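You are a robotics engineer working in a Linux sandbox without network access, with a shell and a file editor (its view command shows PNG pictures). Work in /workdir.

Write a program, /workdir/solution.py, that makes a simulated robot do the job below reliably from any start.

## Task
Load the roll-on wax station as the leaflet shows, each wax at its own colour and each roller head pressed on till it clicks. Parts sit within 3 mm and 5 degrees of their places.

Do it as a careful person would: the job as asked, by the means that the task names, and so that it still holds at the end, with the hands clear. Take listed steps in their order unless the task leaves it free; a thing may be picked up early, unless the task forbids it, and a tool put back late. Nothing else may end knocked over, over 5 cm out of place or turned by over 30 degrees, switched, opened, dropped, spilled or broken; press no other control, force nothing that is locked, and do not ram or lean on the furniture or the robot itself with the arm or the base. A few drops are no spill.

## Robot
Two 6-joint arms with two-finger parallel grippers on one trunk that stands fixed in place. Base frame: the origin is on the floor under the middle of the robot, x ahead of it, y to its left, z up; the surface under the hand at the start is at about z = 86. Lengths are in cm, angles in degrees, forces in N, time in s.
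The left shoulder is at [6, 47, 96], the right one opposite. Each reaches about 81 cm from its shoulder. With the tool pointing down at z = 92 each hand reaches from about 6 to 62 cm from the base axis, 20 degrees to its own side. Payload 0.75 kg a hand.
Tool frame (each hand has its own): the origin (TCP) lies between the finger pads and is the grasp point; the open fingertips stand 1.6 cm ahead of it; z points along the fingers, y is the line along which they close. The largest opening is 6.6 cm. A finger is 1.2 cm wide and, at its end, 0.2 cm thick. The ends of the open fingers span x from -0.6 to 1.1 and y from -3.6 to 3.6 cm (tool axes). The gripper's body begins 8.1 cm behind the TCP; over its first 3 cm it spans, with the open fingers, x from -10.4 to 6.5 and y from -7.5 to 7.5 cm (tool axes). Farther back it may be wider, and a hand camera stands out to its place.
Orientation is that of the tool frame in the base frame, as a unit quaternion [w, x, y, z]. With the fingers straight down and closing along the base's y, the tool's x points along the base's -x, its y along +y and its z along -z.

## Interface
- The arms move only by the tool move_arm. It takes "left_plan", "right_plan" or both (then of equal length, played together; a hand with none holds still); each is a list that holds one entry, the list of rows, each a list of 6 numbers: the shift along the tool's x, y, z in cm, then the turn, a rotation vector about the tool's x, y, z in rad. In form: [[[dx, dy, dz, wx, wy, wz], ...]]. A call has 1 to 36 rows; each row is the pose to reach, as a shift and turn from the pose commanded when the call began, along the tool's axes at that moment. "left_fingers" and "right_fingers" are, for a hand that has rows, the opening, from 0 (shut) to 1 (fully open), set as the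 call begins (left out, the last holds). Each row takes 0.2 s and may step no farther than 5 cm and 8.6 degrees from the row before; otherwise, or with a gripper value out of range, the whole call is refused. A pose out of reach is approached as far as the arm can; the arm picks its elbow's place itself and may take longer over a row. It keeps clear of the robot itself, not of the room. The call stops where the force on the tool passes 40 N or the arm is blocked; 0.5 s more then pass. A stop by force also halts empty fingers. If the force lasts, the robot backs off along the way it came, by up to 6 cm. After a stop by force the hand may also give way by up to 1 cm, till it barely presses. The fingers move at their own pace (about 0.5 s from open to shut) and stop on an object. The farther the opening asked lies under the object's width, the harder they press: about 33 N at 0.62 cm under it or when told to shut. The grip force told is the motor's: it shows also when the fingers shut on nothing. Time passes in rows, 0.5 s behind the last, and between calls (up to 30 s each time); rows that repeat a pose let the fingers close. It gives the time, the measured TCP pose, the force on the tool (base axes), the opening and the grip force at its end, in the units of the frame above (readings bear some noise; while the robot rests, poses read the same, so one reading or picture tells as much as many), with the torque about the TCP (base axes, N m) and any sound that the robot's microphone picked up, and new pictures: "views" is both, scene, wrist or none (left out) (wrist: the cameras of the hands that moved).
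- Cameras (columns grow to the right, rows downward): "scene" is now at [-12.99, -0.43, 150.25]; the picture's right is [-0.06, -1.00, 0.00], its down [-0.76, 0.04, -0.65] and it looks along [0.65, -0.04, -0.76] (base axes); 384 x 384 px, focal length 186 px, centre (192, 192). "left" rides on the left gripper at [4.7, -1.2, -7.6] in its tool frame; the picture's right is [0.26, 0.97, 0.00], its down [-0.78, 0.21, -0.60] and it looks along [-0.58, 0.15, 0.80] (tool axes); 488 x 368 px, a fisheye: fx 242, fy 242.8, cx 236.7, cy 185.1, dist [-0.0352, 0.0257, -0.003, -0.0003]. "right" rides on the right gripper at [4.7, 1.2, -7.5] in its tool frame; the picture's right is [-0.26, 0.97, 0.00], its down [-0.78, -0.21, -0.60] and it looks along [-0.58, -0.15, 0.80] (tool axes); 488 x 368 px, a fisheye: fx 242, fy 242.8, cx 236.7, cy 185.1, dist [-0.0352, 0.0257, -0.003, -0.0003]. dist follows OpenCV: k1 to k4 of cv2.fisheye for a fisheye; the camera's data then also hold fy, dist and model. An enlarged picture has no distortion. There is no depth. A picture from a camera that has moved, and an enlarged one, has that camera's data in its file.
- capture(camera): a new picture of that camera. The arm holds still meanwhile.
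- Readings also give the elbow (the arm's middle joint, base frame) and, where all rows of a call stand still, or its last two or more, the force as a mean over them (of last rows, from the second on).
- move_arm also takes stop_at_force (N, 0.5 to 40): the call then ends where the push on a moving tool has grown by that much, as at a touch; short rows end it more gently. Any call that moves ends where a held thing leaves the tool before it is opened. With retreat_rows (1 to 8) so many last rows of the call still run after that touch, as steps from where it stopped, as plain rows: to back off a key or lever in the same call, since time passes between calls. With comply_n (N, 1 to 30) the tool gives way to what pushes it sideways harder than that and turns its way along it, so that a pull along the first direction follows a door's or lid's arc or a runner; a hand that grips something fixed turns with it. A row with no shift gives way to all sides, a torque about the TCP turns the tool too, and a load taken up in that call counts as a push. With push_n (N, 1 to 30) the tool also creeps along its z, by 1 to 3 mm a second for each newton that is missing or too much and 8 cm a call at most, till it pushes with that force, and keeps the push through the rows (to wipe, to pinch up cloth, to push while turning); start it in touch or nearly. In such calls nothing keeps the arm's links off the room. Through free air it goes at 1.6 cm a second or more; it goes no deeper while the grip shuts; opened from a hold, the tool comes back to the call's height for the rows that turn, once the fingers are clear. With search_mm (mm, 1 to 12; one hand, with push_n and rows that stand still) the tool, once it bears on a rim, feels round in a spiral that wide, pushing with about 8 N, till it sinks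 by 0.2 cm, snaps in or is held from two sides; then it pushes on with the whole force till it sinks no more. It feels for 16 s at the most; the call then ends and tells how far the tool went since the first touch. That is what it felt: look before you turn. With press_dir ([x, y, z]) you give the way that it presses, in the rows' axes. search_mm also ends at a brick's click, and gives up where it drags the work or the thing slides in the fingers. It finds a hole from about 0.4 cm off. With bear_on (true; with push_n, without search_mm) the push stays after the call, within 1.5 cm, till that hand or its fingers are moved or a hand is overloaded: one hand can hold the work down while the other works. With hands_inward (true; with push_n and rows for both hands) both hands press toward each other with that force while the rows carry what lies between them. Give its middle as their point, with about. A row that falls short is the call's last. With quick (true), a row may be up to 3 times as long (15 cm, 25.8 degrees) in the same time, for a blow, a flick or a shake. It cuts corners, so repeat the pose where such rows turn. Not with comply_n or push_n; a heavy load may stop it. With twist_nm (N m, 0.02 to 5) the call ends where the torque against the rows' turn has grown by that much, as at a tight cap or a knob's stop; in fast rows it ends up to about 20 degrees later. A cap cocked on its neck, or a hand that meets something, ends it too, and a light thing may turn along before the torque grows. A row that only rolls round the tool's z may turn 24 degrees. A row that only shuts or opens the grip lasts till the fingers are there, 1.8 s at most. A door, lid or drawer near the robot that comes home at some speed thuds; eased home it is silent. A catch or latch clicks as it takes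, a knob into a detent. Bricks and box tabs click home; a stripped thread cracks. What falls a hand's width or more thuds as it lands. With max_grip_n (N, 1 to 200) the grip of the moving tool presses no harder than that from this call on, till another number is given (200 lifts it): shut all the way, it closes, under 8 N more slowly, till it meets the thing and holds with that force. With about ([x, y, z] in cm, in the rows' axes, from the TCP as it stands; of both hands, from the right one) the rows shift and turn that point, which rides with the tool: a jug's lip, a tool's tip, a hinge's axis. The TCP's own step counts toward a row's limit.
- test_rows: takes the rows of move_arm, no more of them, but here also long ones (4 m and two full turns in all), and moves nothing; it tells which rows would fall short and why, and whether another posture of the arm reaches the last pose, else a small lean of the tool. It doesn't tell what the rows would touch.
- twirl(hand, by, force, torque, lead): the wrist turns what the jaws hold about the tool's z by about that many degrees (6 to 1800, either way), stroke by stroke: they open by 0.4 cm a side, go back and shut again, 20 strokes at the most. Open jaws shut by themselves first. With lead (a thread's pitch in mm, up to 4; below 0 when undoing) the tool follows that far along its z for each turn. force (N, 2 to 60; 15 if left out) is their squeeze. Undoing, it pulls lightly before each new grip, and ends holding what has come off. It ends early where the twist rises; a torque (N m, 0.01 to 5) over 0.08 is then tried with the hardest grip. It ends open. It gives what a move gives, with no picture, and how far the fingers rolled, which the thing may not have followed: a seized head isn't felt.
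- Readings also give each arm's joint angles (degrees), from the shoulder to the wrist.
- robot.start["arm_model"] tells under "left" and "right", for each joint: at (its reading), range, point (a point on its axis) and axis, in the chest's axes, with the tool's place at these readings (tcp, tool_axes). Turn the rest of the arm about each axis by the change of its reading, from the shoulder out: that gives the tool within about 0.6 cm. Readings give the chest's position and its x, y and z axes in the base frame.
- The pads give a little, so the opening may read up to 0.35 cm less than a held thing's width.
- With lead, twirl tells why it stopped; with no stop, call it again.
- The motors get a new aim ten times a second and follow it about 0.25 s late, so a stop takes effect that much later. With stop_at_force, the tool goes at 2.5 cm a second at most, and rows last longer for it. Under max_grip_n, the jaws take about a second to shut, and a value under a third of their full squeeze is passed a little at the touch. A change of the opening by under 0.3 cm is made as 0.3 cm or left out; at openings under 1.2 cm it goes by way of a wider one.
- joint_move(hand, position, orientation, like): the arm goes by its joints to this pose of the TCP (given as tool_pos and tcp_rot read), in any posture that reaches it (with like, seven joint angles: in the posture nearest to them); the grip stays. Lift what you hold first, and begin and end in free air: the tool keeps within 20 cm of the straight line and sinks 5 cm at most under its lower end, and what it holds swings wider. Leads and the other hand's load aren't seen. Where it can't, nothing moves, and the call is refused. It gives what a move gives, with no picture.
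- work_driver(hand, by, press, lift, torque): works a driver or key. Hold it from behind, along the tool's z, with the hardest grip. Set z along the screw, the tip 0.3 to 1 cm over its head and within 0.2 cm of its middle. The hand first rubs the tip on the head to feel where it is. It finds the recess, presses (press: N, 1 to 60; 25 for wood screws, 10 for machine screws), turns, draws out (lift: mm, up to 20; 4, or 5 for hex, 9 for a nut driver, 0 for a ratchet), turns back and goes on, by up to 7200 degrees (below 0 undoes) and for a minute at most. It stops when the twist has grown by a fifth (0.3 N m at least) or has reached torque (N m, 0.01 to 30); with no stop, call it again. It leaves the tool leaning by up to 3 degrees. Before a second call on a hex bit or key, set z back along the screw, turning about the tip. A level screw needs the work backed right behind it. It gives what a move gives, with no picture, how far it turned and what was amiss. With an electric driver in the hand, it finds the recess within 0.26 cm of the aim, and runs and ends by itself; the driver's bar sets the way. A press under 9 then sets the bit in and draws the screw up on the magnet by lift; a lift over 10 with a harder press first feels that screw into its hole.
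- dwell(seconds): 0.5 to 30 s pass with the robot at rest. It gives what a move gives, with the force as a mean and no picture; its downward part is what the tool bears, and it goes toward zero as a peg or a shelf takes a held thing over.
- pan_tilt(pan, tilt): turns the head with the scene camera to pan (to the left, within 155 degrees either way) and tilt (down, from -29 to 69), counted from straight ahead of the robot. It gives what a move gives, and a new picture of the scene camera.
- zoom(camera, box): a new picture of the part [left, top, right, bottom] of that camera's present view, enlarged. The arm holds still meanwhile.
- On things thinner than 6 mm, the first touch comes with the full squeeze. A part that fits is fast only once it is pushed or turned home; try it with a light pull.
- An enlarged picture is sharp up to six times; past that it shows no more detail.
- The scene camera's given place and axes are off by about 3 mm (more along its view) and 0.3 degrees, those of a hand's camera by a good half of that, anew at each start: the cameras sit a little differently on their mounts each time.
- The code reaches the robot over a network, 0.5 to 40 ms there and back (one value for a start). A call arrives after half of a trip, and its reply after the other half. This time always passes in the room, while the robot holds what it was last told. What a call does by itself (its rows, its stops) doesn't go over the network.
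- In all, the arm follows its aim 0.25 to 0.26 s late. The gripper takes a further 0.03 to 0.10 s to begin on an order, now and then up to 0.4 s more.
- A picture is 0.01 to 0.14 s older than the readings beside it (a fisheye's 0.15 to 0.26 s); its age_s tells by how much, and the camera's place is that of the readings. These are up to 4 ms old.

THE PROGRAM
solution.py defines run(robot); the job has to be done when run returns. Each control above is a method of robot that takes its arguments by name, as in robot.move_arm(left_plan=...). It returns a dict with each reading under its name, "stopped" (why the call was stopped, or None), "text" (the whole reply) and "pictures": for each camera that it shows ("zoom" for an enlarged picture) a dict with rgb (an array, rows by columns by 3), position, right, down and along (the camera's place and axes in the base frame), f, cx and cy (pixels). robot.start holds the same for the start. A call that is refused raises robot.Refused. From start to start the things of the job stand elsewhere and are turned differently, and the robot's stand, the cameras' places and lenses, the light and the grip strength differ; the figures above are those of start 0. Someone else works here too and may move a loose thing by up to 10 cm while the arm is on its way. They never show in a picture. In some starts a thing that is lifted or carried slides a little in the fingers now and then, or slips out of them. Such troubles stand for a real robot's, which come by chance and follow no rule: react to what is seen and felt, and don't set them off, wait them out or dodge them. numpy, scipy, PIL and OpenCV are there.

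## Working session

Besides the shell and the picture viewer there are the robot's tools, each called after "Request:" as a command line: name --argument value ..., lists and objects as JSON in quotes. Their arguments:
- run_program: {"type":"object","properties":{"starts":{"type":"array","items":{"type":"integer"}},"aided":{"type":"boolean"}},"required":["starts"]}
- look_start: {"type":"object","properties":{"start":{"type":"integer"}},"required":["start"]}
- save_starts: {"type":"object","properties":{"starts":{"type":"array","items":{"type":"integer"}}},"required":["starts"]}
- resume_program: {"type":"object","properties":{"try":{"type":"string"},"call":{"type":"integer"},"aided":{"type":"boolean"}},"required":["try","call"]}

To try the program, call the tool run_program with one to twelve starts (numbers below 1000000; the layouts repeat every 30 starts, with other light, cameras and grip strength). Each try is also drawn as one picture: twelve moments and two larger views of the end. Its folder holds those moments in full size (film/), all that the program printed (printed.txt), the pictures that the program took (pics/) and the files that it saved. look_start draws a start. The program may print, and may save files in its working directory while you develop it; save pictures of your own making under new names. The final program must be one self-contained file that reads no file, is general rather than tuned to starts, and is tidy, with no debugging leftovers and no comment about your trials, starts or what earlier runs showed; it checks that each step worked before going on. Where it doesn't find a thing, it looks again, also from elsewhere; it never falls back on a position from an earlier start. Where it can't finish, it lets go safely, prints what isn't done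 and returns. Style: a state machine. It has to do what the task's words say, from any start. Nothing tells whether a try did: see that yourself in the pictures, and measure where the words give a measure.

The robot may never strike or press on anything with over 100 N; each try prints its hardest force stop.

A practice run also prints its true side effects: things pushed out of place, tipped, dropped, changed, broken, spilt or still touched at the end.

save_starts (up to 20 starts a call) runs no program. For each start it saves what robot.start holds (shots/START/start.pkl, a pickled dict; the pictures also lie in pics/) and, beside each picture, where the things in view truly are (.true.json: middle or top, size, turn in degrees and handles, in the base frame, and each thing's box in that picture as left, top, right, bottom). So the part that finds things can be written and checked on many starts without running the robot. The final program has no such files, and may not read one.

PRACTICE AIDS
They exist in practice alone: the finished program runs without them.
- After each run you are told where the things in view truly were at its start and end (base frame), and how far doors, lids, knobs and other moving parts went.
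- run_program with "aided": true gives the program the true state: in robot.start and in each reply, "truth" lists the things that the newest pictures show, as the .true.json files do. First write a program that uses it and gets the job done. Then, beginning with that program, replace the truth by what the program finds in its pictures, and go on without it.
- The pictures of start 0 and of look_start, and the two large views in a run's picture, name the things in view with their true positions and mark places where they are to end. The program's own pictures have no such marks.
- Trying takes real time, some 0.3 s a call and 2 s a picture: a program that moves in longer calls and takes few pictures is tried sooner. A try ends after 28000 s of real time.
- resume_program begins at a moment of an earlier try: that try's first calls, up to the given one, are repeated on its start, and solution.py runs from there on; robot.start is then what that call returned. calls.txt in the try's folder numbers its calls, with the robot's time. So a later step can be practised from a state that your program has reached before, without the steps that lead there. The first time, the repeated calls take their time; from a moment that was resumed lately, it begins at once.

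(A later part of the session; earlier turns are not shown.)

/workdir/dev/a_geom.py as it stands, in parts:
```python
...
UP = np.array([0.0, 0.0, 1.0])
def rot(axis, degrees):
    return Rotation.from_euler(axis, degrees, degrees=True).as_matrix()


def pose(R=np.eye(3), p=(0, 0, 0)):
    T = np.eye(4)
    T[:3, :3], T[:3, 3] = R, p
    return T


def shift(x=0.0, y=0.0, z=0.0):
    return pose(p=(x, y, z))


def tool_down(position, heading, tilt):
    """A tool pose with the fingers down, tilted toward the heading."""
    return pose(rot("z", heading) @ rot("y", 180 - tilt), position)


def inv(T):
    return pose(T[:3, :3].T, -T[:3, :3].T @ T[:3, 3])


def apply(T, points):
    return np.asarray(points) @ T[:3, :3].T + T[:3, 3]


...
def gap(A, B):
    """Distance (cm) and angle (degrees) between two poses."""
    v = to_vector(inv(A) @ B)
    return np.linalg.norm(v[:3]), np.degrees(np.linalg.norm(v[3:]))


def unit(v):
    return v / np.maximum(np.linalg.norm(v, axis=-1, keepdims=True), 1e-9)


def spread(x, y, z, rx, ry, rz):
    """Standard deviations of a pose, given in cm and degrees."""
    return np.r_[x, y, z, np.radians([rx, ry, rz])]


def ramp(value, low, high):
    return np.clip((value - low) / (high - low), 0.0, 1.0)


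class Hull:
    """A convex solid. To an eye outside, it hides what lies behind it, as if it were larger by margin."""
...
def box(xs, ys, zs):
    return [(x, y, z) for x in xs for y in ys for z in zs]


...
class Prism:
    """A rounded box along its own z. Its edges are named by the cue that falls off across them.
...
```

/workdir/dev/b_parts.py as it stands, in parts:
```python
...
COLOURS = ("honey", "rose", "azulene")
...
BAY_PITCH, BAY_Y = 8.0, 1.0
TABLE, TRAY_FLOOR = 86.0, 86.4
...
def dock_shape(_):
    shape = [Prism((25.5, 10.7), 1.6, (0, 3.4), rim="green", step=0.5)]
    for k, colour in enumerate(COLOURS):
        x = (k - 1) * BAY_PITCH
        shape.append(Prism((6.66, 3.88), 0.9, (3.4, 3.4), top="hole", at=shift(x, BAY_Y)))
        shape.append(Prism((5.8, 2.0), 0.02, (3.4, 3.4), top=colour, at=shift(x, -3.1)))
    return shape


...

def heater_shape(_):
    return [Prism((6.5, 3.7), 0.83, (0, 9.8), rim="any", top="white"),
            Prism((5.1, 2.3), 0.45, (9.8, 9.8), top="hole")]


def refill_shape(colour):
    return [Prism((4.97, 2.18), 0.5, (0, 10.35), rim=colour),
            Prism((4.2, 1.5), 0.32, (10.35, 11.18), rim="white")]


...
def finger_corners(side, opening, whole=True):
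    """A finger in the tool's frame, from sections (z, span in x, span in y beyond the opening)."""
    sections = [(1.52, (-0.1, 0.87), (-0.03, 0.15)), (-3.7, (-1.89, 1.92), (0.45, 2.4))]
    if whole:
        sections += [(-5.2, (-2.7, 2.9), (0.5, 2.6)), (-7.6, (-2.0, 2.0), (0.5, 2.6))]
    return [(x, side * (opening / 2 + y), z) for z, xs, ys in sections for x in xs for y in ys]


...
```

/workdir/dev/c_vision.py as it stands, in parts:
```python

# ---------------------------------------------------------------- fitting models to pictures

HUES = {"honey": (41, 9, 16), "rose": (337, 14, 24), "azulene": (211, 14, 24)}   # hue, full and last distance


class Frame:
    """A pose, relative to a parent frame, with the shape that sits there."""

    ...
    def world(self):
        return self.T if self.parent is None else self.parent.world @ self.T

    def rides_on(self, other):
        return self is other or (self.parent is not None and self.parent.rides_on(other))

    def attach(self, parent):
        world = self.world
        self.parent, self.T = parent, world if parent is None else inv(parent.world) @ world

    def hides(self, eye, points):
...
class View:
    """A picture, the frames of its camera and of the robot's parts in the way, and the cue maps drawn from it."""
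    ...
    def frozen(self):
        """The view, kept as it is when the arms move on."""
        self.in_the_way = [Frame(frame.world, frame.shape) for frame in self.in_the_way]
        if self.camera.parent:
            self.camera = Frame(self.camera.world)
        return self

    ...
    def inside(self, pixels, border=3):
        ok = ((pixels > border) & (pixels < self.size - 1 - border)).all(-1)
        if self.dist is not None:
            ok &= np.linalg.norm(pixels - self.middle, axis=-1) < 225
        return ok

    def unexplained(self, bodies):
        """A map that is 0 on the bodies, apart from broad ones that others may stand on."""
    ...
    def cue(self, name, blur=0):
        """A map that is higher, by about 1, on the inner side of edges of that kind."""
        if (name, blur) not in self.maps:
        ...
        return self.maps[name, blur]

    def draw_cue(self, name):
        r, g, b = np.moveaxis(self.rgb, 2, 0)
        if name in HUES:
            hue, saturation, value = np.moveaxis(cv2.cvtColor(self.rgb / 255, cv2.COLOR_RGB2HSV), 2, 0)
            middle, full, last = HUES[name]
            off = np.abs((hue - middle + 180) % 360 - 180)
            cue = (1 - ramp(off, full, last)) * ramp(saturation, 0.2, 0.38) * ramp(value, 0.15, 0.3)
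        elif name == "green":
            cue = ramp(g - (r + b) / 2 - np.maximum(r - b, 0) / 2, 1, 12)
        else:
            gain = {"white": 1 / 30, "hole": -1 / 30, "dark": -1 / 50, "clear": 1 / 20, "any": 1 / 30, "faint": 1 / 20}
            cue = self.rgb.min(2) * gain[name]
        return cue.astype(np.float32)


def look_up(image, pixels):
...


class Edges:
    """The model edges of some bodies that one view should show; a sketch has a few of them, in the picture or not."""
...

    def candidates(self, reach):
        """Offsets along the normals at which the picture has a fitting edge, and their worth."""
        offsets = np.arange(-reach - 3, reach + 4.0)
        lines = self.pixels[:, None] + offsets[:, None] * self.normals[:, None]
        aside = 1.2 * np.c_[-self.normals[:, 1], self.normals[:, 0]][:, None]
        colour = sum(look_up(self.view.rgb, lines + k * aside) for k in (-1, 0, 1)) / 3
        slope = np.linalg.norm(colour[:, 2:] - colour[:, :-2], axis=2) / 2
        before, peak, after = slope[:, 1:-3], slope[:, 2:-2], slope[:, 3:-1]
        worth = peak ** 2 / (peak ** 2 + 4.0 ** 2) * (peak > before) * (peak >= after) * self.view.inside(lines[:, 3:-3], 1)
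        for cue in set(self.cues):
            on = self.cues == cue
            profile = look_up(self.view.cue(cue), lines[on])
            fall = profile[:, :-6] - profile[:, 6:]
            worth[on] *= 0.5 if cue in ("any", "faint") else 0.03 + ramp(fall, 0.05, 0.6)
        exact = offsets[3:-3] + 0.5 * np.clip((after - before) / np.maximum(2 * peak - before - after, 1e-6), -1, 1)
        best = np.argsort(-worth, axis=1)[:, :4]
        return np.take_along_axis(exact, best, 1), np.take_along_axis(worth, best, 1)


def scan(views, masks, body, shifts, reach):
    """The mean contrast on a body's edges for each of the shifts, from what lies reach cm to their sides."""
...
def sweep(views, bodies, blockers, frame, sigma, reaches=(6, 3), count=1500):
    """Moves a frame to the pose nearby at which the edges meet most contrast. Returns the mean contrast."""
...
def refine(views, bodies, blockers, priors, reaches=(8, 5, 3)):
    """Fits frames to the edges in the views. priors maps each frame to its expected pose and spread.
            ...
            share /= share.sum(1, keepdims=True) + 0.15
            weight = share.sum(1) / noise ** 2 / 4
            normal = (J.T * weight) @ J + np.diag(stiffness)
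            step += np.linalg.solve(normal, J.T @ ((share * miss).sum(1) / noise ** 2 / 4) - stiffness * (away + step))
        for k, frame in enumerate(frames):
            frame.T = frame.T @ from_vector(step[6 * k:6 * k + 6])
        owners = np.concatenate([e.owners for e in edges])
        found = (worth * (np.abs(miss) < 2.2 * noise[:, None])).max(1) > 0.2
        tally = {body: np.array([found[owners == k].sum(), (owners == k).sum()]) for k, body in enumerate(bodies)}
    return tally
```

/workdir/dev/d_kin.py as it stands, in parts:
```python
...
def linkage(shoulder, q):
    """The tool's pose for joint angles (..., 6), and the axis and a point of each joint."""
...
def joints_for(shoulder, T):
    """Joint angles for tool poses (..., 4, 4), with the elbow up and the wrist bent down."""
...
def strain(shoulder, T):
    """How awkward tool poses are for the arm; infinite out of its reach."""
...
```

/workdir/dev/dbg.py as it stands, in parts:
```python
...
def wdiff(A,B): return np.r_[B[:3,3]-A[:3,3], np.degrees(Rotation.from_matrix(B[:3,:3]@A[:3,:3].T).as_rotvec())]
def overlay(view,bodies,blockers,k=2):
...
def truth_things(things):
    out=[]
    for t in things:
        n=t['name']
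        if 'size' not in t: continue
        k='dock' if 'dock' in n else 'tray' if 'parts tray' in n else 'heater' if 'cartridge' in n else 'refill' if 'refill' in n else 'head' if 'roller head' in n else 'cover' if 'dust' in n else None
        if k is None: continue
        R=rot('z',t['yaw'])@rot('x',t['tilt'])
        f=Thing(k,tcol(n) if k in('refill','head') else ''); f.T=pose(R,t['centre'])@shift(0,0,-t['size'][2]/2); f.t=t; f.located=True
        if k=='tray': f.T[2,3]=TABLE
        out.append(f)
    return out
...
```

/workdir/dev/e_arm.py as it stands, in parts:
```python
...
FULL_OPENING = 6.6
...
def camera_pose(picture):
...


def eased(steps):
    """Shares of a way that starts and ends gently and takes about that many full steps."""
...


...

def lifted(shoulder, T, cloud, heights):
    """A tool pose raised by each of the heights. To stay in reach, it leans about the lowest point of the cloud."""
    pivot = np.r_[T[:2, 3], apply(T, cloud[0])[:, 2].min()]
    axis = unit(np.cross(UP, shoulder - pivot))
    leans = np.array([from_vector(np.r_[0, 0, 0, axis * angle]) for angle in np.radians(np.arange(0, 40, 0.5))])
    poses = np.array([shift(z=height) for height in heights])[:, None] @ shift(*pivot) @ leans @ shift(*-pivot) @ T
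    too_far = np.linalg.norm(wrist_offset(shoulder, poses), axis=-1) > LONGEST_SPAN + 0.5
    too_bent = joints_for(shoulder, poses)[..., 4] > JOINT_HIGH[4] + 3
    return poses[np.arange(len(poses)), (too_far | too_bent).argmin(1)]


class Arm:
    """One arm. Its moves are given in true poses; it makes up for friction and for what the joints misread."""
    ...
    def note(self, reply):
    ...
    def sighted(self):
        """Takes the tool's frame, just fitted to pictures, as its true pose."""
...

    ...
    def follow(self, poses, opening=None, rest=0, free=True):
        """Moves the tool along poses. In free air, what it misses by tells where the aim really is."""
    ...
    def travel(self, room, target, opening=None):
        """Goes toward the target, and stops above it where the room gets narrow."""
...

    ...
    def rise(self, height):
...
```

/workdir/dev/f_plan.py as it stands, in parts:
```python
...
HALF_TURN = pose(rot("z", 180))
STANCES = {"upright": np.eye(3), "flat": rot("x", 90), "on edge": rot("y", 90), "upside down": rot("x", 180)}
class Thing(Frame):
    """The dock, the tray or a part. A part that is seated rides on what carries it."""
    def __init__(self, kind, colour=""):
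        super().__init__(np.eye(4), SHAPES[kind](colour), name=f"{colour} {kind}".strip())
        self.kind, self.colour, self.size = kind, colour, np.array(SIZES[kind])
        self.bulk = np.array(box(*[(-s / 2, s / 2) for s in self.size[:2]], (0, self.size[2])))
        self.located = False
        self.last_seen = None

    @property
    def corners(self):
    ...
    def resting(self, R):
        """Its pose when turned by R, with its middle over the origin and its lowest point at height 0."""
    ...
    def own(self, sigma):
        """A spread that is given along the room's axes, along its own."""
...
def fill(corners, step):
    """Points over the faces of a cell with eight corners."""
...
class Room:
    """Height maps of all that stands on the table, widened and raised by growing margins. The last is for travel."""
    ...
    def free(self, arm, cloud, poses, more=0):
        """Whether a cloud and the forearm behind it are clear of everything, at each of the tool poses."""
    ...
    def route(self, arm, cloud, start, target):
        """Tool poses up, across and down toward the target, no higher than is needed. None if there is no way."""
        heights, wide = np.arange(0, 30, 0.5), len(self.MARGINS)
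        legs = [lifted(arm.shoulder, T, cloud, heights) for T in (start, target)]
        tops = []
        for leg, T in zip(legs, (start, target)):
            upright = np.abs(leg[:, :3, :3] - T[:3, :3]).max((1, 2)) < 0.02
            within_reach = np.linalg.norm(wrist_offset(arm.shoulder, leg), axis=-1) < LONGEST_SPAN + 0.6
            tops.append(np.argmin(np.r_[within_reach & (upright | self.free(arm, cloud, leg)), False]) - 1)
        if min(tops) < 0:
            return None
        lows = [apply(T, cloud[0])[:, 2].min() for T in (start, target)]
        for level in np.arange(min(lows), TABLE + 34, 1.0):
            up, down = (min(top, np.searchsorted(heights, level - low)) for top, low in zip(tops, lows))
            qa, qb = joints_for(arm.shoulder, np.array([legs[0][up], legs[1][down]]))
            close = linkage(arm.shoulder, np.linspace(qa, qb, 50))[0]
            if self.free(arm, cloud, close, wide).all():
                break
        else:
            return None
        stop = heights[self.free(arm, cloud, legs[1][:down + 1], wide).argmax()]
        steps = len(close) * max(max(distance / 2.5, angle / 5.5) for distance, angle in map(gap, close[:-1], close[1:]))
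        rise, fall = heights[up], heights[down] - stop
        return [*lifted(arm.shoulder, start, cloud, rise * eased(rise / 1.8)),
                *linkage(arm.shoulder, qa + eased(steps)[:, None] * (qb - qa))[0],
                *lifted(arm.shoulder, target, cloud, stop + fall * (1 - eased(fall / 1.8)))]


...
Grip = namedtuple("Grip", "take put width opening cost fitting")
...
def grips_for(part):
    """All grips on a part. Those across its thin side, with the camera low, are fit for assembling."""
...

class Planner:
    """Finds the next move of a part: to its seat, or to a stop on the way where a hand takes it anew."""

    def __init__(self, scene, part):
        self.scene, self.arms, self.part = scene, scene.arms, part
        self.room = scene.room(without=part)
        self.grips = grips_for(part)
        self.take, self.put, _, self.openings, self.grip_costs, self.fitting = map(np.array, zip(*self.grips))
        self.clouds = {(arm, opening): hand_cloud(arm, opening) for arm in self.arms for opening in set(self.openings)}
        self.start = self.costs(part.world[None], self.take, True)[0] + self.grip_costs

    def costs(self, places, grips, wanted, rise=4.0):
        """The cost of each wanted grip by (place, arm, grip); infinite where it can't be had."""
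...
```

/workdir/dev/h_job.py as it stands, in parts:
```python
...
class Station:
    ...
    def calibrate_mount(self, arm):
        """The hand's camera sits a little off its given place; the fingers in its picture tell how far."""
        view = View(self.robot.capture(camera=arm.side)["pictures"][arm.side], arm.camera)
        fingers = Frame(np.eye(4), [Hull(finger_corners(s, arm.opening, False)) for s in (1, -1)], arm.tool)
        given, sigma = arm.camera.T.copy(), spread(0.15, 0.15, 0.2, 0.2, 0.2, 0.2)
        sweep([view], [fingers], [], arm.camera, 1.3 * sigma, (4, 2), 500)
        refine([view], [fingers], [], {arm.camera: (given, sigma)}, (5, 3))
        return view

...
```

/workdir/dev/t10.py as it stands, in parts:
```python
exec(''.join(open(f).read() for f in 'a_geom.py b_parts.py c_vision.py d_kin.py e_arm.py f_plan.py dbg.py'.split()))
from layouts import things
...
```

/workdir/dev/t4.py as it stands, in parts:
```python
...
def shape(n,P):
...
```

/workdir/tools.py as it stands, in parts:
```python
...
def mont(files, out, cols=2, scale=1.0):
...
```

View /workdir/v/a.png

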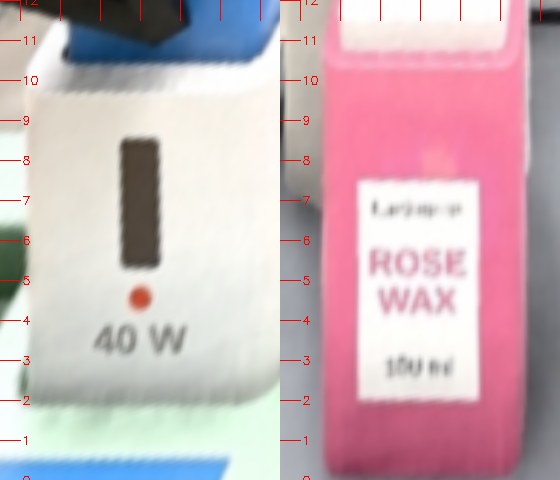

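```bash
cd /workdir/dev; python3 - <<'E'
def sub(f,a,b,n=1):
    s=open(f).read(); assert s.count(a)>=1,(f,a); open(f,'w').write(s.replace(a,b,n))
sub('b_parts.py','''def heater_shape(_):
    return [Prism((6.5, 3.7), 0.83, (0, 9.8), rim="any", top="white"),
            Prism((5.1, 2.3), 0.45, (9.8, 9.8), top="hole")]
''','''def prints(size, corner, depth, height, cue):
    """The same print on the front and the back of a part."""
    return [Prism(size, corner, (depth / 2, depth / 2), top=cue, at=pose(rot("x", angle), (0, 0, height)), step=0.4)
            for angle in (90, -90)]


def heater_shape(_):
    return [Prism((6.5, 3.7), 0.83, (0, 9.8), rim="any", top="white"),
            Prism((5.1, 2.3), 0.45, (9.8, 9.8), top="hole"), *prints((0.96, 3.23), 0.12, 3.71, 6.93, "hole")]
''')
sub('b_parts.py','''            Prism((4.2, 1.5), 0.32, (10.35, 11.18), rim="white")]''','''            Prism((4.2, 1.5), 0.32, (10.35, 11.18), rim="white"), *prints((3.0, 5.5), 0.02, 2.19, 4.72, "white")]''')
sub('e_arm.py','''def lifted(''','''def swung(shoulder, A, B, shares=None):
    """Poses on the way from A to B with all joints turning evenly; without shares, one for each row."""
    qa, qb = joints_for(shoulder, np.array([A, B]))
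    if shares is None:
        close = swung(shoulder, A, B, np.linspace(0, 1, 21))
        shares = eased(20 * max(max(distance / 2.5, angle / 5.5) for distance, angle in map(gap, close[:-1], close[1:])))
    return linkage(shoulder, qa + shares[:, None] * (qb - qa))[0]


def lifted(''')
sub('f_plan.py','''            qa, qb = joints_for(arm.shoulder, np.array([legs[0][up], legs[1][down]]))
            close = linkage(arm.shoulder, np.linspace(qa, qb, 50))[0]
            if self.free(arm, cloud, close, wide).all():
''','''            if self.free(arm, cloud, swung(arm.shoulder, legs[0][up], legs[1][down], np.linspace(0, 1, 50)), wide).all():
''')
sub('f_plan.py','''        steps = len(close) * max(max(distance / 2.5, angle / 5.5) for distance, angle in map(gap, close[:-1], close[1:]))
''','')
sub('f_plan.py','''                *linkage(arm.shoulder, qa + eased(steps)[:, None] * (qb - qa))[0],
''','''                *swung(arm.shoulder, legs[0][up], legs[1][down]),
''')
sub('f_plan.py','''        self.scene, self.arms, self.part = scene, scene.arms, part
        self.room = scene.room(without=part)
        self.grips = grips_for(part)
''','''        self.scene, self.part, self.room = scene, part, scene.room(without=part)
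        holders = [arm for arm in scene.arms if arm.load is part]
        self.arms = holders or scene.arms
        self.grips = [present_grip(*holders)] if holders else grips_for(part)
''')
sub('f_plan.py','''        self.start = self.costs(part.world[None], self.take, True)[0] + self.grip_costs
''','''        self.start = np.zeros((1, 1)) if holders else self.costs(part.world[None], self.take, True)[0] + self.grip_costs
''')
sub('f_plan.py','''class Planner:''','''def present_grip(arm):
    tool = inv(arm.load.world) @ arm.tool.T
    return Grip(tool, tool, arm.opening, min(FULL_OPENING, arm.opening + 1.2), 0.0, False)


class Planner:''')
sub('f_plan.py','''        self.located = False
        self.last_seen = None
''','''        self.located = False
        self.last_seen = None       # where its middle was when it went missing
        self.home = None            # of a seated part: its proper pose on what carries it
''')
E
cat > g_scene.py <<'E'


# ---------------------------------------------------------------- keeping track of the table

ORDER = ("heater", "refill", "head", "cover")
# Heights of a part's underside in the frame of what carries it: at the first touch, at the mouth, and at rest.
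FIRST_TOUCH = {"heater": 3.4, "refill": 9.8, "head": 11.18, "cover": 2.8}
MOUTH = {"heater": 3.4, "refill": 9.8, "head": 11.18, "cover": 1.57}
SEAT = {"heater": 1.42, "refill": 1.58, "head": 10.35, "cover": 0.45}
COUNTER = np.array([(18.0, -52.0), (62.0, 58.0)])       # the part of it that the hands reach
STANDING = spread(0.25, 0.25, 0.02, 0.2, 0.2, 3.0)
FIRM = spread(0.1, 0.1, 0.01, 0.05, 0.05, 0.4)
NESTED = spread(0.06, 0.06, 0.05, 0.4, 0.4, 0.8)
IN_HAND = spread(0.2, 0.04, 0.2, 0.6, 2.5, 0.6)
TOOL = spread(0.3, 0.3, 0.3, 0.7, 0.7, 0.7)
WELL_SEEN = 0.6                                         # the share of its edges that shows a thing to be there


def share(count):
    return count[0] / max(count[1], 1)


def belied(count):
    """Whether a thing should show, by its count of edge points, but doesn't."""
    return count[1] > 50 and share(count) < WELL_SEEN - 0.1


class Scene:
    """The arms, the things on the table, and the looking that keeps their poses true."""

    def __init__(self, robot):
        self.robot = robot
        self.arms = [Arm(robot, side) for side in ("left", "right")]
        self.lens = robot.start["pictures"]["scene"]
        self.camera = Frame(camera_pose(self.lens))
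        self.dock, self.tray = Thing("dock"), Thing("tray")
        self.parts = [Thing(kind, colour if kind in ("refill", "head") else "")
                      for kind in ("refill", "heater", "head", "cover") for colour in COLOURS]
        self.stacks = [[self.dock] for _ in COLOURS]

    @property
    def things(self):
        return [thing for thing in [self.dock, self.tray] + self.parts
                if thing.located and (self.dock.located or not thing.rides_on(self.dock))]

    @property
    def loose(self):
        return [part for part in self.parts if part.located and part.parent is None]

    @property
    def missing(self):
        return [thing for thing in [self.dock, self.tray] + self.parts if not thing.located]

    def room(self, without=None):
        held = [arm.load for arm in self.arms]
        return Room(self.dock, self.tray, [part for part in self.parts if part.located and part not in held + [without]])

    def hidden(self, points, without):
        eye = self.camera.T[:3, 3]
        return np.any([thing.hides(eye, points) for thing in self.things if thing is not without], axis=0)

    def next_kind(self, bay):
        return (ORDER + (None,))[len(self.stacks[bay]) - 1]

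    def suits(self, part, bay):
        return part.kind == self.next_kind(bay) and part.colour in ("", COLOURS[bay])

    def seat(self, bay, heights=SEAT):
        """The pose of a bay's next part, at one of the heights of its kind."""
        kind = self.next_kind(bay)
        across = ((bay - 1) * BAY_PITCH, BAY_Y) if kind == "heater" else (0, 0)
        return self.stacks[bay][-1].world @ shift(*across, heights[kind])

    def adopt_seated(self):
        """Counts loose parts that sit in their places as assembled."""
        for part, bay in product(self.loose, range(3)):
            if self.suits(part, bay):
                seat = min(self.seat(bay), self.seat(bay) @ HALF_TURN, key=lambda T: gap(T, part.world)[1])
                distance, angle = gap(seat, part.world)
                if distance < 0.27 and angle < 4.5:
                    part.parent = self.stacks[bay][-1]
                    part.T = part.home = inv(part.parent.world) @ seat
                    self.stacks[bay].append(part)

    def lose(self, thing):
        thing.attach(None)
        thing.located, thing.last_seen = False, thing.middle
        for stack in self.stacks:
            if stack[-1] is thing and thing is not self.dock:
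                stack.pop()

    def prior(self, thing):
        if thing.rides_on(self.dock) and thing is not self.dock:
            return thing.home, NESTED
        return thing.T.copy(), thing.own(STANDING if thing.kind in ORDER else FIRM)

    # ---- pictures

    def view(self, picture, camera):
        return View(picture, camera, [frame for arm in self.arms for frame in [arm.tool, *arm.fingers, *arm.links]])

    def zoom(self, points, arm=None):
        """An enlarged view of the points, from the scene camera or from a hand."""
        name, lens, camera, least = (arm.side, arm.lens, arm.camera, 220) if arm else ("scene", self.lens, self.camera, 64)
        whole = View(lens, camera)
        pixels = whole.pixels(np.array(points))
        low, high = pixels.min(0), pixels.max(0)
        side = min(max(least, 1.15 * (high - low).max()), whole.size.min())
        corner = np.clip((low + high - side) / 2, 0, whole.size - side)
        reply = self.robot.zoom(camera=name, box=np.r_[corner, corner + side].round().astype(int).tolist())
        return self.view(reply["pictures"]["zoom"], camera)

    def strips(self, area, width):
        """Views of the scene camera that cover an area in strips."""
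        (near, right), (far, left) = area
        cuts = np.linspace(right, left, int((left - right) / width) + 2)
        return [self.zoom(box((near, far), ys, [TABLE]) + box([far - 4], ys, [TABLE + 12])).frozen()
                for ys in zip(cuts, cuts[1:])]

    @staticmethod
    def area(points, margin):
        points = np.reshape(points, (-1, 3))[:, :2]
        return np.clip([points.min(0) - margin, points.max(0) + margin], *COUNTER)

    def look(self, arm, points, movers, doubt=1.0):
        """Finds the tool, its load and the movers anew. Returns each thing's count of edge points."""
        views = [self.zoom(points, arm), self.zoom(points)]
        things, load = self.things, arm.load
        fixed = [thing for thing in things if thing is not load]
        priors = {**{thing: self.prior(thing) for thing in movers}, arm.tool: (arm.tool.T.copy(), doubt * TOOL)}
        if doubt > 0.5:
            sweep(views, fixed + arm.fingers, things, arm.tool, doubt * TOOL, (8, 4), 600)
        for slack, count in ((1, 400), (5, 2000)):
            if load:
                priors[arm.hold] = arm.hold.T.copy(), IN_HAND * (slack, 1, slack, 1, slack, 1)
                sweep(views, [load], things, arm.hold, priors[arm.hold][1], (8, 4), count)
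            tally = refine(views, things + arm.fingers, things, priors, (6, 4, 3))
            if not load or share(tally[load]) > WELL_SEEN:
                break
        arm.sighted()
        return tally

    def check(self):
        """Looks whether all is where it was, and counts what isn't as missing. Returns whether all was."""
        things = self.things
        views = self.strips(self.area([thing.corners for thing in things], 1), 28)
        movers = [thing for thing in things if thing.parent is None]
        tally = refine(views, things, things, {thing: self.prior(thing) for thing in movers})
        gone = [thing for thing in movers if belied(tally[thing])]
        for thing in gone:
            self.lose(thing)
        return not gone

    # ---- searching

    def park(self, arms):
        for arm in arms:
            target = tool_down((24, 38 if arm.side == "left" else -38, TABLE + 31), 0, 0)
            if gap(arm.tool.T, target)[0] < 4:
                continue
            if arm.sightings:
                arm.travel(self.room(), target)
            else:
                arm.follow(swung(arm.shoulder, arm.tool.T, target))

    def calibrate_mount(self, arm, view):
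        """The hand's camera sits a little off its given place; the fingers in its picture tell how far."""
        fingers = Frame(np.eye(4), [Hull(finger_corners(s, arm.opening, False)) for s in (1, -1)], arm.tool)
        given, sigma = arm.camera.T.copy(), spread(0.15, 0.15, 0.2, 0.2, 0.2, 0.2)
        sweep([view], [fingers], [], arm.camera, 1.3 * sigma, (4, 2), 500)
        refine([view], [fingers], [], {arm.camera: (given, sigma)}, (5, 3))

    def look_down(self, arm, point):
        """A view from high above the point. It also shows how far the arm's readings are off."""
        self.park([other for other in self.arms if other is not arm])
        way = unit((point - arm.shoulder) * (1, 1, 0))
        stands = np.array([tool_down(np.r_[point[:2], TABLE + 24] - back * way, np.degrees(np.arctan2(way[1], way[0])), 6)
                           for back in range(45)])
        arm.travel(self.room(), stands[(strain(arm.shoulder, stands) < 3).argmax()], FULL_OPENING)
        picture = self.robot.capture(camera=arm.side)["pictures"][arm.side]
        view, things, read = self.view(picture, arm.camera), self.things, arm.tool.T.copy()
        sigma = 2 * TOOL if arm.sightings else spread(1.2, 1.2, 1, 3, 3, 3)
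        if not arm.sightings:
            self.calibrate_mount(arm, View(picture, arm.camera))
        for part in (1, 0.5):
            sweep([view], things, things, arm.tool, part * sigma, (10, 5, 3), 3000)
        tally = refine([view], things, things, {arm.tool: (read, 1.6 * sigma)})
        arm.sighted()
        return view.frozen()

    def floor(self, points):
        heights = np.full(len(points), TABLE)
        for base, top in ((self.tray, TRAY_FLOOR), (self.dock, TABLE + self.dock.size[2])):
            if base.located:
                heights[(np.abs(apply(inv(base.T), points)[:, :2]) < base.size[:2] / 2).all(1)] = top
        return heights

    def hits(self, views, thing, area):
        """Poses in the area at which the thing may rest, the likeliest first."""
        masks = [view.unexplained(self.things) for view in views]
        step = 0.3 + thing.size.max() / 40
        stances = list(STANCES.values())[:{"dock": 1, "tray": 1, "head": 4}.get(thing.kind, 3)]
        rests = []
        for stance in stances:
            radius = np.linalg.norm(apply(thing.resting(stance), thing.bulk)[:, :2], axis=1).max()
            period = 180 if abs(stance[2, 2]) > 0.5 and thing.kind != "dock" else 360
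            rests += [thing.resting(rot("z", yaw) @ stance) for yaw in np.arange(0, period, np.degrees(1.3 * step / radius))]
        grid, hits = step * np.array(list(product(range(-10, 10), range(-10, 10), [0]))), []
        for x, y in product(*[np.arange(low, high, 20 * step) + 10 * step for low, high in area.T]):
            places = grid + (x, y, 0)
            places[:, 2] = self.floor(places)
            pixels = [view.pixels(places + UP) for view in views]
            near = [k for k, view in enumerate(views) if view.inside(pixels[k]).any()]
            if not near or thing.colour and max(look_up(views[k].cue(thing.colour) * masks[k], pixels[k]).max() for k in near) < 0.5:
                continue
            for rest in rests:
                thing.T = shift(x, y, TABLE) @ rest
                scores = scan([views[k] for k in near], [masks[k] for k in near], thing, places - (x, y, TABLE), 0.6 * step)
                hits.append((scores.max(), shift(*places[scores.argmax()]) @ rest))
        return [T for _, T in sorted(hits, key=lambda hit: -hit[0])]

    def collides(self, thing):
        points = apply(thing.world, fill(thing.bulk, 0.8))
        return any(other.shape[0].hull.distance(apply(inv(other.world), points)).min() < -0.5
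                   for other in self.things if other.kind in ORDER and not other.rides_on(thing))

    def find(self, views, thing, hits):
        """Fits a thing at the best of the hits and at the seats that it suits, and keeps the best fit if it is good."""
        tries = []
        for thing.T in hits:
            if len(tries) < 6 and all(distance > 1.5 or 25 < angle < 155 for distance, angle in (gap(thing.T, T) for T in tries)):
                tries += [] if self.collides(thing) else [thing.T]
        if thing.last_seen is not None:
            tries += [self.seat(bay, heights) for bay in range(3) if self.suits(thing, bay) for heights in (SEAT, MOUTH)]
        bodies = [thing] + [part for part in self.parts if part.rides_on(thing) and part is not thing]
        blockers, best = self.things + bodies, (0, None)
        for thing.T in tries:
            sigma = thing.own(spread(0.4, 0.4, 0.03, 0.2, 0.2, 40 / thing.size.max()))
            sweep(views, bodies, blockers, thing, sigma, (4, 2), 200)
            found, due = refine(views, bodies, blockers, {thing: (thing.T.copy(), sigma)}, (4, 3))[thing]
            merit = found - WELL_SEEN * due - 10
            if merit > best[0]:
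                best = merit, thing.T
        if best[0] > 0:
            thing.T, thing.located = best[1], True

    def find_missing(self, views, kinds):
        hits = {}
        for thing in self.missing:
            if thing.kind in kinds:
                if thing.name not in hits:
                    hits[thing.name] = self.hits(views, thing, self.search_area(thing))
                self.find(views, thing, hits[thing.name])

    def search_area(self, thing):
        if thing.kind not in ORDER:
            return COUNTER
        places = [part.last_seen for part in self.missing if part.name == thing.name and part.last_seen is not None]
        return self.area(places, 16) if places else self.area(self.tray.corners, 0)

    def search(self):
        """Looks for all that is missing: from the scene camera, then from above with the hands."""
        self.park(self.arms)
        first = self.dock.last_seen is None and not self.dock.located
        if not (self.dock.located and self.tray.located):
            views = self.strips(COUNTER, 40)
            self.find_missing(views, ("dock", "tray"))
            if not (self.dock.located and self.tray.located):
                return
            if first:
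                self.level_camera(views)
        areas = [self.search_area(part) for part in self.missing]
        if not areas:
            return
        views = self.strips(np.array([np.min(areas, (0, 1)), np.max(areas, (0, 1))]), 24)
        self.find_missing(views, ("refill", "heater"))
        for aside in (0, 10):
            if self.missing:
                middle = np.r_[self.search_area(self.missing[0]).mean(0), TABLE]
                views += [self.look_down(arm, middle + (aside, 9 * np.sign(arm.shoulder[1]), 0)) for arm in self.arms[::-1]]
                self.find_missing(views, ORDER)

    def level_camera(self, views):
        """Corrects the scene camera's pose by the known sizes of the things on the level table."""
        things = self.things
        priors = {thing: (thing.T.copy(), thing.own(spread(1, 1, 0.01, 0.05, 0.05, 3))) for thing in things}
        refine(views, things, things, {**priors, self.camera: (self.camera.T.copy(), spread(0.3, 0.3, 0.5, 0.35, 0.35, 0.35))})
E
cat > dbg2.py <<'E'
class Rec:
    def __init__(s,robot): s.r=robot; s.start=robot.start; s.Refused=robot.Refused; s.log=[('start',s.strip(robot.start))]
    def strip(s,r): return {k:({c:{a:b for a,b in p.items() if a!='rgb'} for c,p in v.items()} if k=='pictures' else v) for k,v in r.items()}
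    def __getattr__(s,n):
        def f(**k):
            r=getattr(s.r,n)(**k); s.log.append((n,s.strip(r))); return r
        return f
    def save(s): pickle.dump(s.log,open('log.pkl','wb'))
E
cat > x4.py <<'E'
def run(robot):
    robot=Rec(robot); sc=Scene(robot); t0=time.time()
    try:
        sc.search()
        print(len(sc.missing),'missing',f'{time.time()-t0:.0f}s')
        sc.park(sc.arms); print(sc.check())
    finally: robot.save()
E
cd /workdir; ./mk.sh a_geom.py b_parts.py c_vision.py d_kin.py e_arm.py f_plan.py g_scene.py dbg.py dbg2.py x4.py; python3 - <<'E'
import pickle,numpy as np
for s in range(20):
    r=pickle.load(open(f'/workdir/shots/{s}/start.pkl','rb')); print(s,r['left_tool_pos'],r['right_tool_pos'],r['head pan, tilt'],np.round(r['pictures']['scene']['position']),round(r['pictures']['scene']['f']),end=' | ' if s%2==0 else '\n')
E
```

```text
0 [30.07, 46.99, 115.67] [28.61, -30.48, 117.32] [-3.2, 49.8] [-13.  -0. 150.] 186 | 1 [31.48, 16.0, 108.24] [26.86, -10.59, 110.5] [7.2, 55.9] [-14.   1. 149.] 185
2 [27.78, 7.93, 108.25] [30.14, -74.18, 109.63] [1.0, 53.1] [-13.   0. 150.] 189 | 3 [26.46, 11.67, 112.08] [27.2, -9.68, 108.2] [9.9, 53.0] [-13.   1. 150.] 196
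4 [27.94, 7.08, 108.25] [35.13, -22.61, 108.35] [6.1, 44.1] [-13.   1. 151.] 169 | 5 [28.51, 4.54, 108.13] [28.52, -30.65, 117.49] [-4.1, 56.9] [-14.  -1. 149.] 148
6 [29.94, 18.9, 108.32] [27.63, -8.12, 108.17] [5.9, 42.2] [-12.   1. 151.] 158 | 7 [28.5, 4.54, 110.48] [35.1, -22.58, 108.23] [-8.2, 54.8] [-14.  -1. 150.] 148
8 [34.91, 22.98, 108.32] [27.8, -7.63, 108.21] [12.6, 55.1] [-14.   2. 150.] 170 | 9 [27.88, 7.55, 108.29] [36.27, -27.52, 108.38] [4.3, 41.3] [-12.   1. 151.] 148
10 [31.21, 16.74, 110.38] [28.0, -7.22, 110.5] [12.2, 51.8] [-13.   2. 150.] 151 | 11 [28.23, 5.97, 108.29] [35.95, -32.26, 112.46] [1.7, 44.1] [-12.   0. 151.] 146
12 [25.96, 12.66, 108.37] [27.75, -7.92, 108.27] [14.5, 58.2] [-14.   2. 149.] 157 | 13 [27.15, 10.0, 111.97] [27.22, -9.34, 110.96] [1.8, 41.0] [-12.   0. 151.] 169
14 [29.32, 19.84, 113.46] [27.39, -9.11, 108.34] [17.7, 45.7] [-13.   2. 151.] 152 | 15 [27.61, 8.37, 108.14] [34.91, -22.96, 108.24] [2.6, 47.9] [-13.   0. 150.] 179
16 [29.31, 19.85, 113.72] [27.96, -7.17, 108.18] [12.1, 49.6] [-13.   2. 150.] 179 | 17 [28.73, 2.49, 108.23] [32.4, -26.38, 111.46] [-0.4, 57.9] [-14.  -0. 149.] 173
18 [27.63, 8.52, 108.2] [30.23, -74.15, 107.5] [3.3, 42.1] [-12.   0. 151.] 184 | 19 [29.14, 20.09, 111.44] [28.04, -6.89, 108.24] [13.1, 46.9] [-13.   2. 151.] 176
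```

```bash
cd /workdir; python3 - <<'E'
s=open('dev/g_scene.py').read()
s=s.replace('''            else:
                arm.follow(swung(arm.shoulder, arm.tool.T, target))
''','''            else:
                arm.rise(max(0.0, target[2, 3] - arm.tool.T[2, 3]))
                arm.follow(swung(arm.shoulder, arm.tool.T, target))
''')
open('dev/g_scene.py','w').write(s)
from layouts import things
import numpy as np
for s in range(20):
    T=things(s); P=[t for t in T if any(w in t['name'] for w in ['refill','cartridge','roller head','dust'])]
    d=[t for t in T if 'dock' in t['name']][0]
    print(s,len(P),'lying',sum(t['tilt']>45 for t in P),'yawsd',round(np.mean([abs((t['yaw']+180)%180-90) for t in P])),d['centre'][:2],d['yaw'],end=' | ' if s%2==0 else '\n')
E
./mk.sh a_geom.py b_parts.py c_vision.py d_kin.py e_arm.py f_plan.py g_scene.py dbg.py dbg2.py x4.py
```

```text
0 12 lying 2 yawsd 22 [42.2, 14.7] -88.0 | 1 12 lying 0 yawsd 21 [42.1, 28.5] -101.0
2 12 lying 2 yawsd 14 [46.5, 26.3] -85.0 | 3 12 lying 2 yawsd 16 [37.3, 30.7] -96.0
4 12 lying 3 yawsd 24 [32.0, 24.7] 89.0 | 5 12 lying 2 yawsd 11 [32.9, 20.7] -108.0
6 12 lying 2 yawsd 19 [41.8, 34.5] -75.0 | 7 12 lying 1 yawsd 14 [45.8, 19.5] -80.0
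8 12 lying 1 yawsd 9 [33.8, 35.2] 108.0 | 9 12 lying 2 yawsd 14 [35.8, 24.7] -99.0
10 12 lying 0 yawsd 23 [45.9, 31.9] -92.0 | 11 12 lying 2 yawsd 17 [36.0, 21.4] 69.0
12 12 lying 2 yawsd 12 [37.2, 31.4] 111.0 | 13 12 lying 2 yawsd 15 [43.5, 28.2] -93.0
14 12 lying 2 yawsd 30 [35.1, 35.1] 108.0 | 15 12 lying 2 yawsd 21 [38.5, 26.4] -92.0
16 12 lying 0 yawsd 18 [33.2, 35.1] -89.0 | 17 12 lying 2 yawsd 11 [39.1, 17.0] 83.0
18 12 lying 3 yawsd 25 [42.7, 29.9] -95.0 | 19 12 lying 2 yawsd 20 [32.6, 37.2] 91.0
```

Request:
run_program --starts '[5]'

```text
start 5: the program ran to its end; ended at 24 s after 9 calls; force stops 0; side effects: none; picture: runs/012_start5/film.png
truly, at the start (base frame, cm): wax heater dock middle [32.9, 20.7, 87.7], turned -108.0 degrees; cartridge heater middle [38.8, -5.1, 91.3], turned -91.0 degrees; honey wax refill middle [31.8, -24.6, 92.0], turned -91.0 degrees; dust cover middle [25.9, -34.2, 87.7], turned -91.0 degrees; cartridge heater middle [38.5, -14.9, 91.3], turned -91.0 degrees; rose wax refill middle [32.6, -3.2, 92.0], turned 76.0 degrees; dust cover middle [32.1, -34.4, 87.7], turned -91.0 degrees; cartridge heater middle [38.3, -24.7, 91.3], turned -91.0 degrees; azulene wax refill middle [32.0, -14.8, 92.0], turned -91.0 degrees; dust cover middle [38.3, -34.5, 87.7], turned -91.0 degrees; yellow roller head middle [26.3, -17.4, 87.5], turned 54.0 degrees; pink roller head middle [25.7, -24.4, 87.8], turned -91.0 degrees; blue roller head middle [26.7, -1.6, 87.5], turned 165.0 degrees; waxing parts tray middle [32.4, -19.7, 86.4], turned -91.0 degrees; practice pad middle [54.5, 0.0, 87.1], turned -90.0 degrees; open clay mask tub middle [53.0, 22.0, 87.5], turned -90.0 degrees
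truly, at the end (base frame, cm): wax heater dock middle [32.9, 20.7, 87.7], turned -108.0 degrees; cartridge heater middle [38.8, -5.1, 91.3], turned -91.0 degrees; honey wax refill middle [31.8, -24.6, 92.0], turned -91.0 degrees; dust cover middle [25.9, -34.2, 87.7], turned -91.0 degrees; cartridge heater middle [38.5, -14.9, 91.3], turned -91.0 degrees; rose wax refill middle [32.6, -3.2, 92.0], turned 76.0 degrees; dust cover middle [32.1, -34.4, 87.7], turned -91.0 degrees; cartridge heater middle [38.3, -24.7, 91.3], turned -91.0 degrees; azulene wax refill middle [32.0, -14.8, 92.0], turned -91.0 degrees; dust cover middle [38.3, -34.5, 87.7], turned -91.0 degrees; yellow roller head middle [26.3, -17.4, 87.5], turned 54.0 degrees; pink roller head middle [25.7, -24.4, 87.8], turned -91.0 degrees; blue roller head middle [26.7, -1.6, 87.5], turned 165.0 degrees; wax station leaflet middle [34.6, 59.8, 99.3], turned -95.0 degrees; waxing parts tray middle [32.4, -19.7, 86.4], turned -91.0 degrees; facial sponge middle [52.0, -40.0, 87.2]
13 missing 25s
True
```

```bash
cd /workdir/dev; cat > rp.py <<'E'
import glob,os
for f in 'a_geom.py b_parts.py c_vision.py d_kin.py e_arm.py f_plan.py g_scene.py dbg.py'.split()+(['h_job.py'] if 'class Job' in open('/workdir/dev/h_job.py').read() else []): exec(compile(open('/workdir/dev/'+f).read(),f,'exec'))
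from layouts import things as true_list
class Done(BaseException): pass
class Replay:
    Refused=KeyError
    def __init__(s,run):
        s.dir=glob.glob(f'/workdir/runs/{run}')[0]; s.log=pickle.load(open(s.dir+'/log.pkl','rb')); s.k=1; s.n=int(s.dir.split('start')[-1])
        files=sorted([f for f in glob.glob(s.dir+'/pics/*.png') if not os.path.basename(f).startswith('000')],key=lambda f:int(os.path.basename(f).split('_')[0]))
        s.start=s.log[0][1]
        for c,p in s.start['pictures'].items(): p['rgb']=cv2.imread(f'{s.dir}/pics/000_{c}.png')[...,::-1]
        for n,r in s.log[1:]:
            for c,p in r.get('pictures',{}).items(): p['file']=files.pop(0) if files else None
    def next(s,n):
        if n=='move_arm' and (s.k>=len(s.log) or s.log[s.k][0]!=n): return s.last
        while s.k<len(s.log) and s.log[s.k][0]!=n:
            if s.log[s.k][0]=='move_arm' and getattr(s,'scene',None):
                for a in s.scene.arms: a.note(s.log[s.k][1])
            s.k+=1
        if s.k>=len(s.log): raise Done
        r=s.log[s.k][1]; s.k+=1
        if n=='move_arm': s.last=r
        return {**r,'pictures':{c:{**p,'rgb':cv2.imread(p['file'])[...,::-1]} for c,p in r.get('pictures',{}).items()}}
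    def __getattr__(s,n):
        if n in('scene','last'): raise AttributeError
        return lambda **k:s.next(n)
def errors(sc,n):
    B=truth_things(true_list(n%30)); pairs=[]
    for t in sc.things:
        b=min([b for b in B if b.name==t.name],key=lambda b:np.linalg.norm(b.middle-t.middle)); pairs.append((t,b))
    P=np.array([t.middle for t,b in pairs]); Q=np.array([b.middle for t,b in pairs]); d=np.median(P-Q,0); out=[]
    for t,b in pairs:
        ang=min(gap(b.T,t.world)[1],gap(b.T@HALF_TURN,t.world)[1] if t.kind!='dock' else 999); out.append((t.name,np.linalg.norm((t.middle-b.middle-d)),ang))
    return d,out
E
cat > t11.py <<'E'
exec(open('rp.py').read())
r=Replay(sys.argv[1]); sc=Scene(r); r.scene=sc; V=[]
of=Scene.find_missing
def fm(self,views,kinds):
    V[:]=views; t0=time.time(); of(self,views,kinds); print(kinds,f'{time.time()-t0:.0f}s',[t.name for t in self.missing if t.kind in kinds])
Scene.find_missing=fm
try: sc.search()
except Done: print('log ended')
d,out=errors(sc,r.n); print(d,' '.join(f'{n.replace(" ","")[:9]}:{e:.2f}/{a:.0f}' for n,e,a in out))
mont([cv2.resize(overlay(v,sc.things,sc.things,1),(int(v.size[0]*384/v.size[1]),384)) for v in V],'/workdir/v/a.png',3,1)
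E
python3 t11.py 012_start5
```

```text
('dock', 'tray') 15s ['dock']
[.1 -.13 -.01] tray:0.00/0
```

View /workdir/v/a.png

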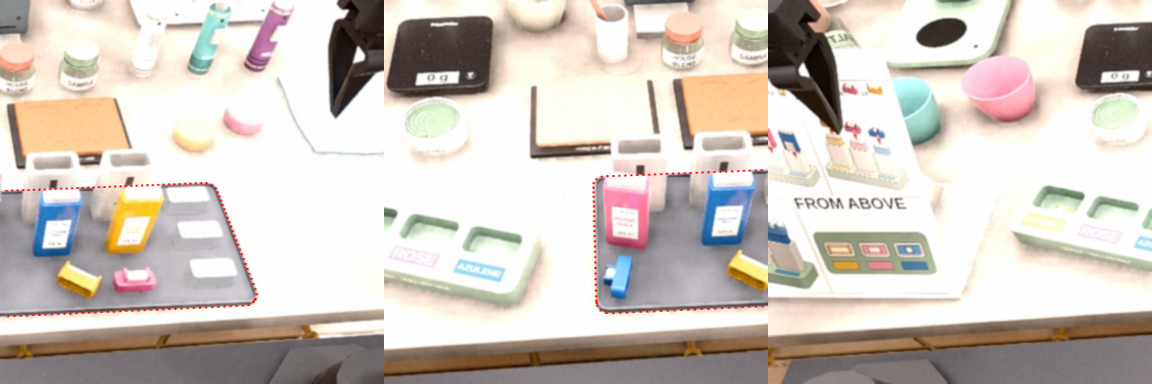

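```bash
cd /workdir/dev; cat > t12.py <<'E'
exec(open('rp.py').read())
r=Replay(sys.argv[1]); sc=Scene(r); r.scene=sc
sc.park(sc.arms); V=sc.strips(COUNTER,40)
B=truth_things(true_list(r.n%30)); d=[b for b in B if b.kind=='dock'][0]
H=sc.hits(V,sc.dock,COUNTER); print([wdiff(d.T,T).round(0)[[0,1,5]] for T in H[:5]])
sweep(V,[d],[d],d,spread(.5,.5,.01,.1,.1,1),(4,2),300)
print(refine(V,[d],[d],{d:(d.T.copy(),spread(.4,.4,.03,.2,.2,1.5))},(4,3))[d])
for v in V:
    e=Edges(v,[d],[d])
    if not len(e): continue
    o,w=e.candidates(4); f=(w*(abs(o)<1.1)).max(1)>.2
    print({c:(int(f[e.cues==c].sum()),int((e.cues==c).sum())) for c in set(e.cues)})
    for k in range(3):
        p=v.pixels(apply(d.T,[((k-1)*8+x,-3.1+y,3.4) for x in(-2,0,2) for y in(-.8,.8)])); c=look_up(v.rgb,p); print(k,np.median(c,0),cv2.cvtColor(np.median(c,0)[None,None]/255,cv2.COLOR_RGB2HSV)[0,0])
    print('top',look_up(v.rgb,v.pixels(apply(d.T,[(0,4,3.4),(-4,0,3.4),(0,-5.35,1.5),(0,-9,0),(0,1,1.4)]))))
E
python3 t12.py 012_start5
```

```text
[array([0, -1, 1]), array([0, -1, -5]), array([0, -1, 6]), array([3, -1, -176]), array([2, -1, 179])]
[331 750]
{np.str_('azulene'): (46, 60), np.str_('green'): (27, 99), np.str_('hole'): (108, 148), np.str_('rose'): (0, 60)}
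0 [254.46 254.44 253.74] [58.37 0 1]
1 [248.56 230.02 243.44] [316.59 .07 .97]
2 [168.38 223.74 246.31] [197.38 .32 .97]
top [[254.77 254.67 254.46]
 [253.86 253.97 253.73]
 [226.72 223.46 197.7]
 [253.83 253.65 253.3]
 [253.79 253.59 254.21]]
{np.str_('green'): (15, 96), np.str_('rose'): (0, 60), np.str_('honey'): (0, 60), np.str_('hole'): (121, 145), np.str_('azulene'): (16, 22)}
0 [253.05 253.46 203.45] [60.49 .2 .99]
1 [249.18 235.33 246.06] [313.52 .06 .98]
2 [190.57 232.3 247.96] [196.37 .23 .97]
top [[254.09 254.08 253.78]
 [254.49 254.8 254.43]
 [207.58 206.12 180.74]
 [253.87 253.87 253.74]
 [253.42 253.57 253.24]]
```

```bash
cd /workdir/dev; python3 - <<'E'
def sub(f,a,b,n=1):
    s=open(f).read(); assert s.count(a)>=1,(f,a); open(f,'w').write(s.replace(a,b,n))
sub('b_parts.py','rim="green", step=0.5','rim="any", step=0.5')
sub('b_parts.py','top=colour, at=shift(x, -3.1)','top=colour + " label", at=shift(x, -3.1)')
sub('c_vision.py','''        r, g, b = np.moveaxis(self.rgb, 2, 0)
''','')
sub('c_vision.py','''        elif name == "green":
            cue = ramp(g - (r + b) / 2 - np.maximum(r - b, 0) / 2, 1, 12)
        else:
            gain = {"white": 1 / 30, "hole": -1 / 30, "dark": -1 / 50, "clear": 1 / 20, "any": 1 / 30, "faint": 1 / 20}
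            cue = self.rgb.min(2) * gain[name]
''','''        elif name in TINTS:
            cue = self.rgb @ TINTS[name] / 15
        else:
            cue = self.rgb.min(2) / BRIGHTER_BY[name]
''')
sub('c_vision.py','''# hue, full and last distance
''','''# hue, full and last distance
TINTS = {"honey label": (0.5, 0.5, -1), "rose label": (0.7, -1, 0.3), "azulene label": (-1, 0, 1)}
BRIGHTER_BY = {"white": 30, "clear": 20, "hole": -30, "dark": -50, "any": 30, "faint": 20}
PALE = ("white", "clear", "any", "faint")               # edges that may be lost in glare
''')
sub('c_vision.py','''        tally = {body: np.array([found[owners == k].sum(), (owners == k).sum()]) for k, body in enumerate(bodies)}
''','''        due = found | ~np.concatenate([e.in_glare() for e in edges])
        tally = {body: np.array([found[owners == k].sum(), due[owners == k].sum()]) for k, body in enumerate(bodies)}
''')
sub('c_vision.py','''    def candidates(self, reach):''','''    def in_glare(self):
        sides = look_up(self.view.rgb, np.array([self.pixels + k * self.normals for k in (-3, 3)]))
        return (sides.min((0, 2)) > 243) & np.isin(self.cues, PALE)

    def candidates(self, reach):''')
s=open('g_scene.py').read()
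a=s.index('    def search(self):')
s=s[:a]+'''    def search(self):
        """Looks for all that is missing: from the scene camera, then from above with the hands."""
        self.park(self.arms)
        if not (self.dock.located and self.tray.located):
            self.find_missing(self.strips(COUNTER, 40), ("dock", "tray"))
        areas = [self.search_area(part) for part in self.missing]
        if not (self.dock.located and self.tray.located and areas):
            return
        views = self.strips(np.array([np.min(areas, (0, 1)), np.max(areas, (0, 1))]), 24)
        self.find_missing(views, ("refill", "heater"))
        if not any(arm.sightings for arm in self.arms):
            self.level_camera(views + [self.zoom(self.dock.corners)])
        for aside in (0, 10):
            if self.missing:
                middle = np.r_[self.search_area(self.missing[0]).mean(0), TABLE]
                views += [self.look_down(arm, middle + (aside, 9 * np.sign(arm.shoulder[1]), 0)) for arm in self.arms[::-1]]
                self.find_missing(views, ORDER)

    def level_camera(self, views):
        """Corrects the scene camera's pose by the known sizes of the things on the level table."""
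        things = self.things
        priors = {thing: (thing.T.copy(), thing.own(spread(1, 1, 0.01, 0.05, 0.05, 3))) for thing in things}
        refine(views, things, things, {**priors, self.camera: (self.camera.T.copy(), spread(0.3, 0.3, 0.5, 0.35, 0.35, 0.35))})
'''
open('g_scene.py','w').write(s)
E
cat > x4.py <<'E'
def run(robot):
    robot=Rec(robot); sc=Scene(robot); B=truth_things(robot.start['truth'])
    def fm(views,kinds):
        for t in sc.missing:
            c=[b for b in B if b.name==t.name]
            if t.kind in kinds and c:
                B.remove(c[0]); t.T=c[0].T; t.located=True
                sg=t.own(spread(.5,.5,.01,.1,.1,1)); sweep(views,[t],sc.things,t,sg,(4,2),200)
    sc.find_missing=fm
    try:
        sc.search(); sc.park(sc.arms); print(sc.check(),[t.name for t in sc.missing])
    finally: robot.save()
E
python3 t11.py 012_start5; cd ..; ./mk.sh a_geom.py b_parts.py c_vision.py d_kin.py e_arm.py f_plan.py g_scene.py dbg.py dbg2.py x4.py
```

```text
('dock', 'tray') 14s []
('refill', 'heater') 19s []
log ended
[.24 -.25 -.02] dock:0.39/1 tray:0.18/0 honeyrefi:0.05/1 roserefil:0.18/0 azulenere:0.04/0 heater:0.03/1 heater:0.03/0 heater:0.03/0
```

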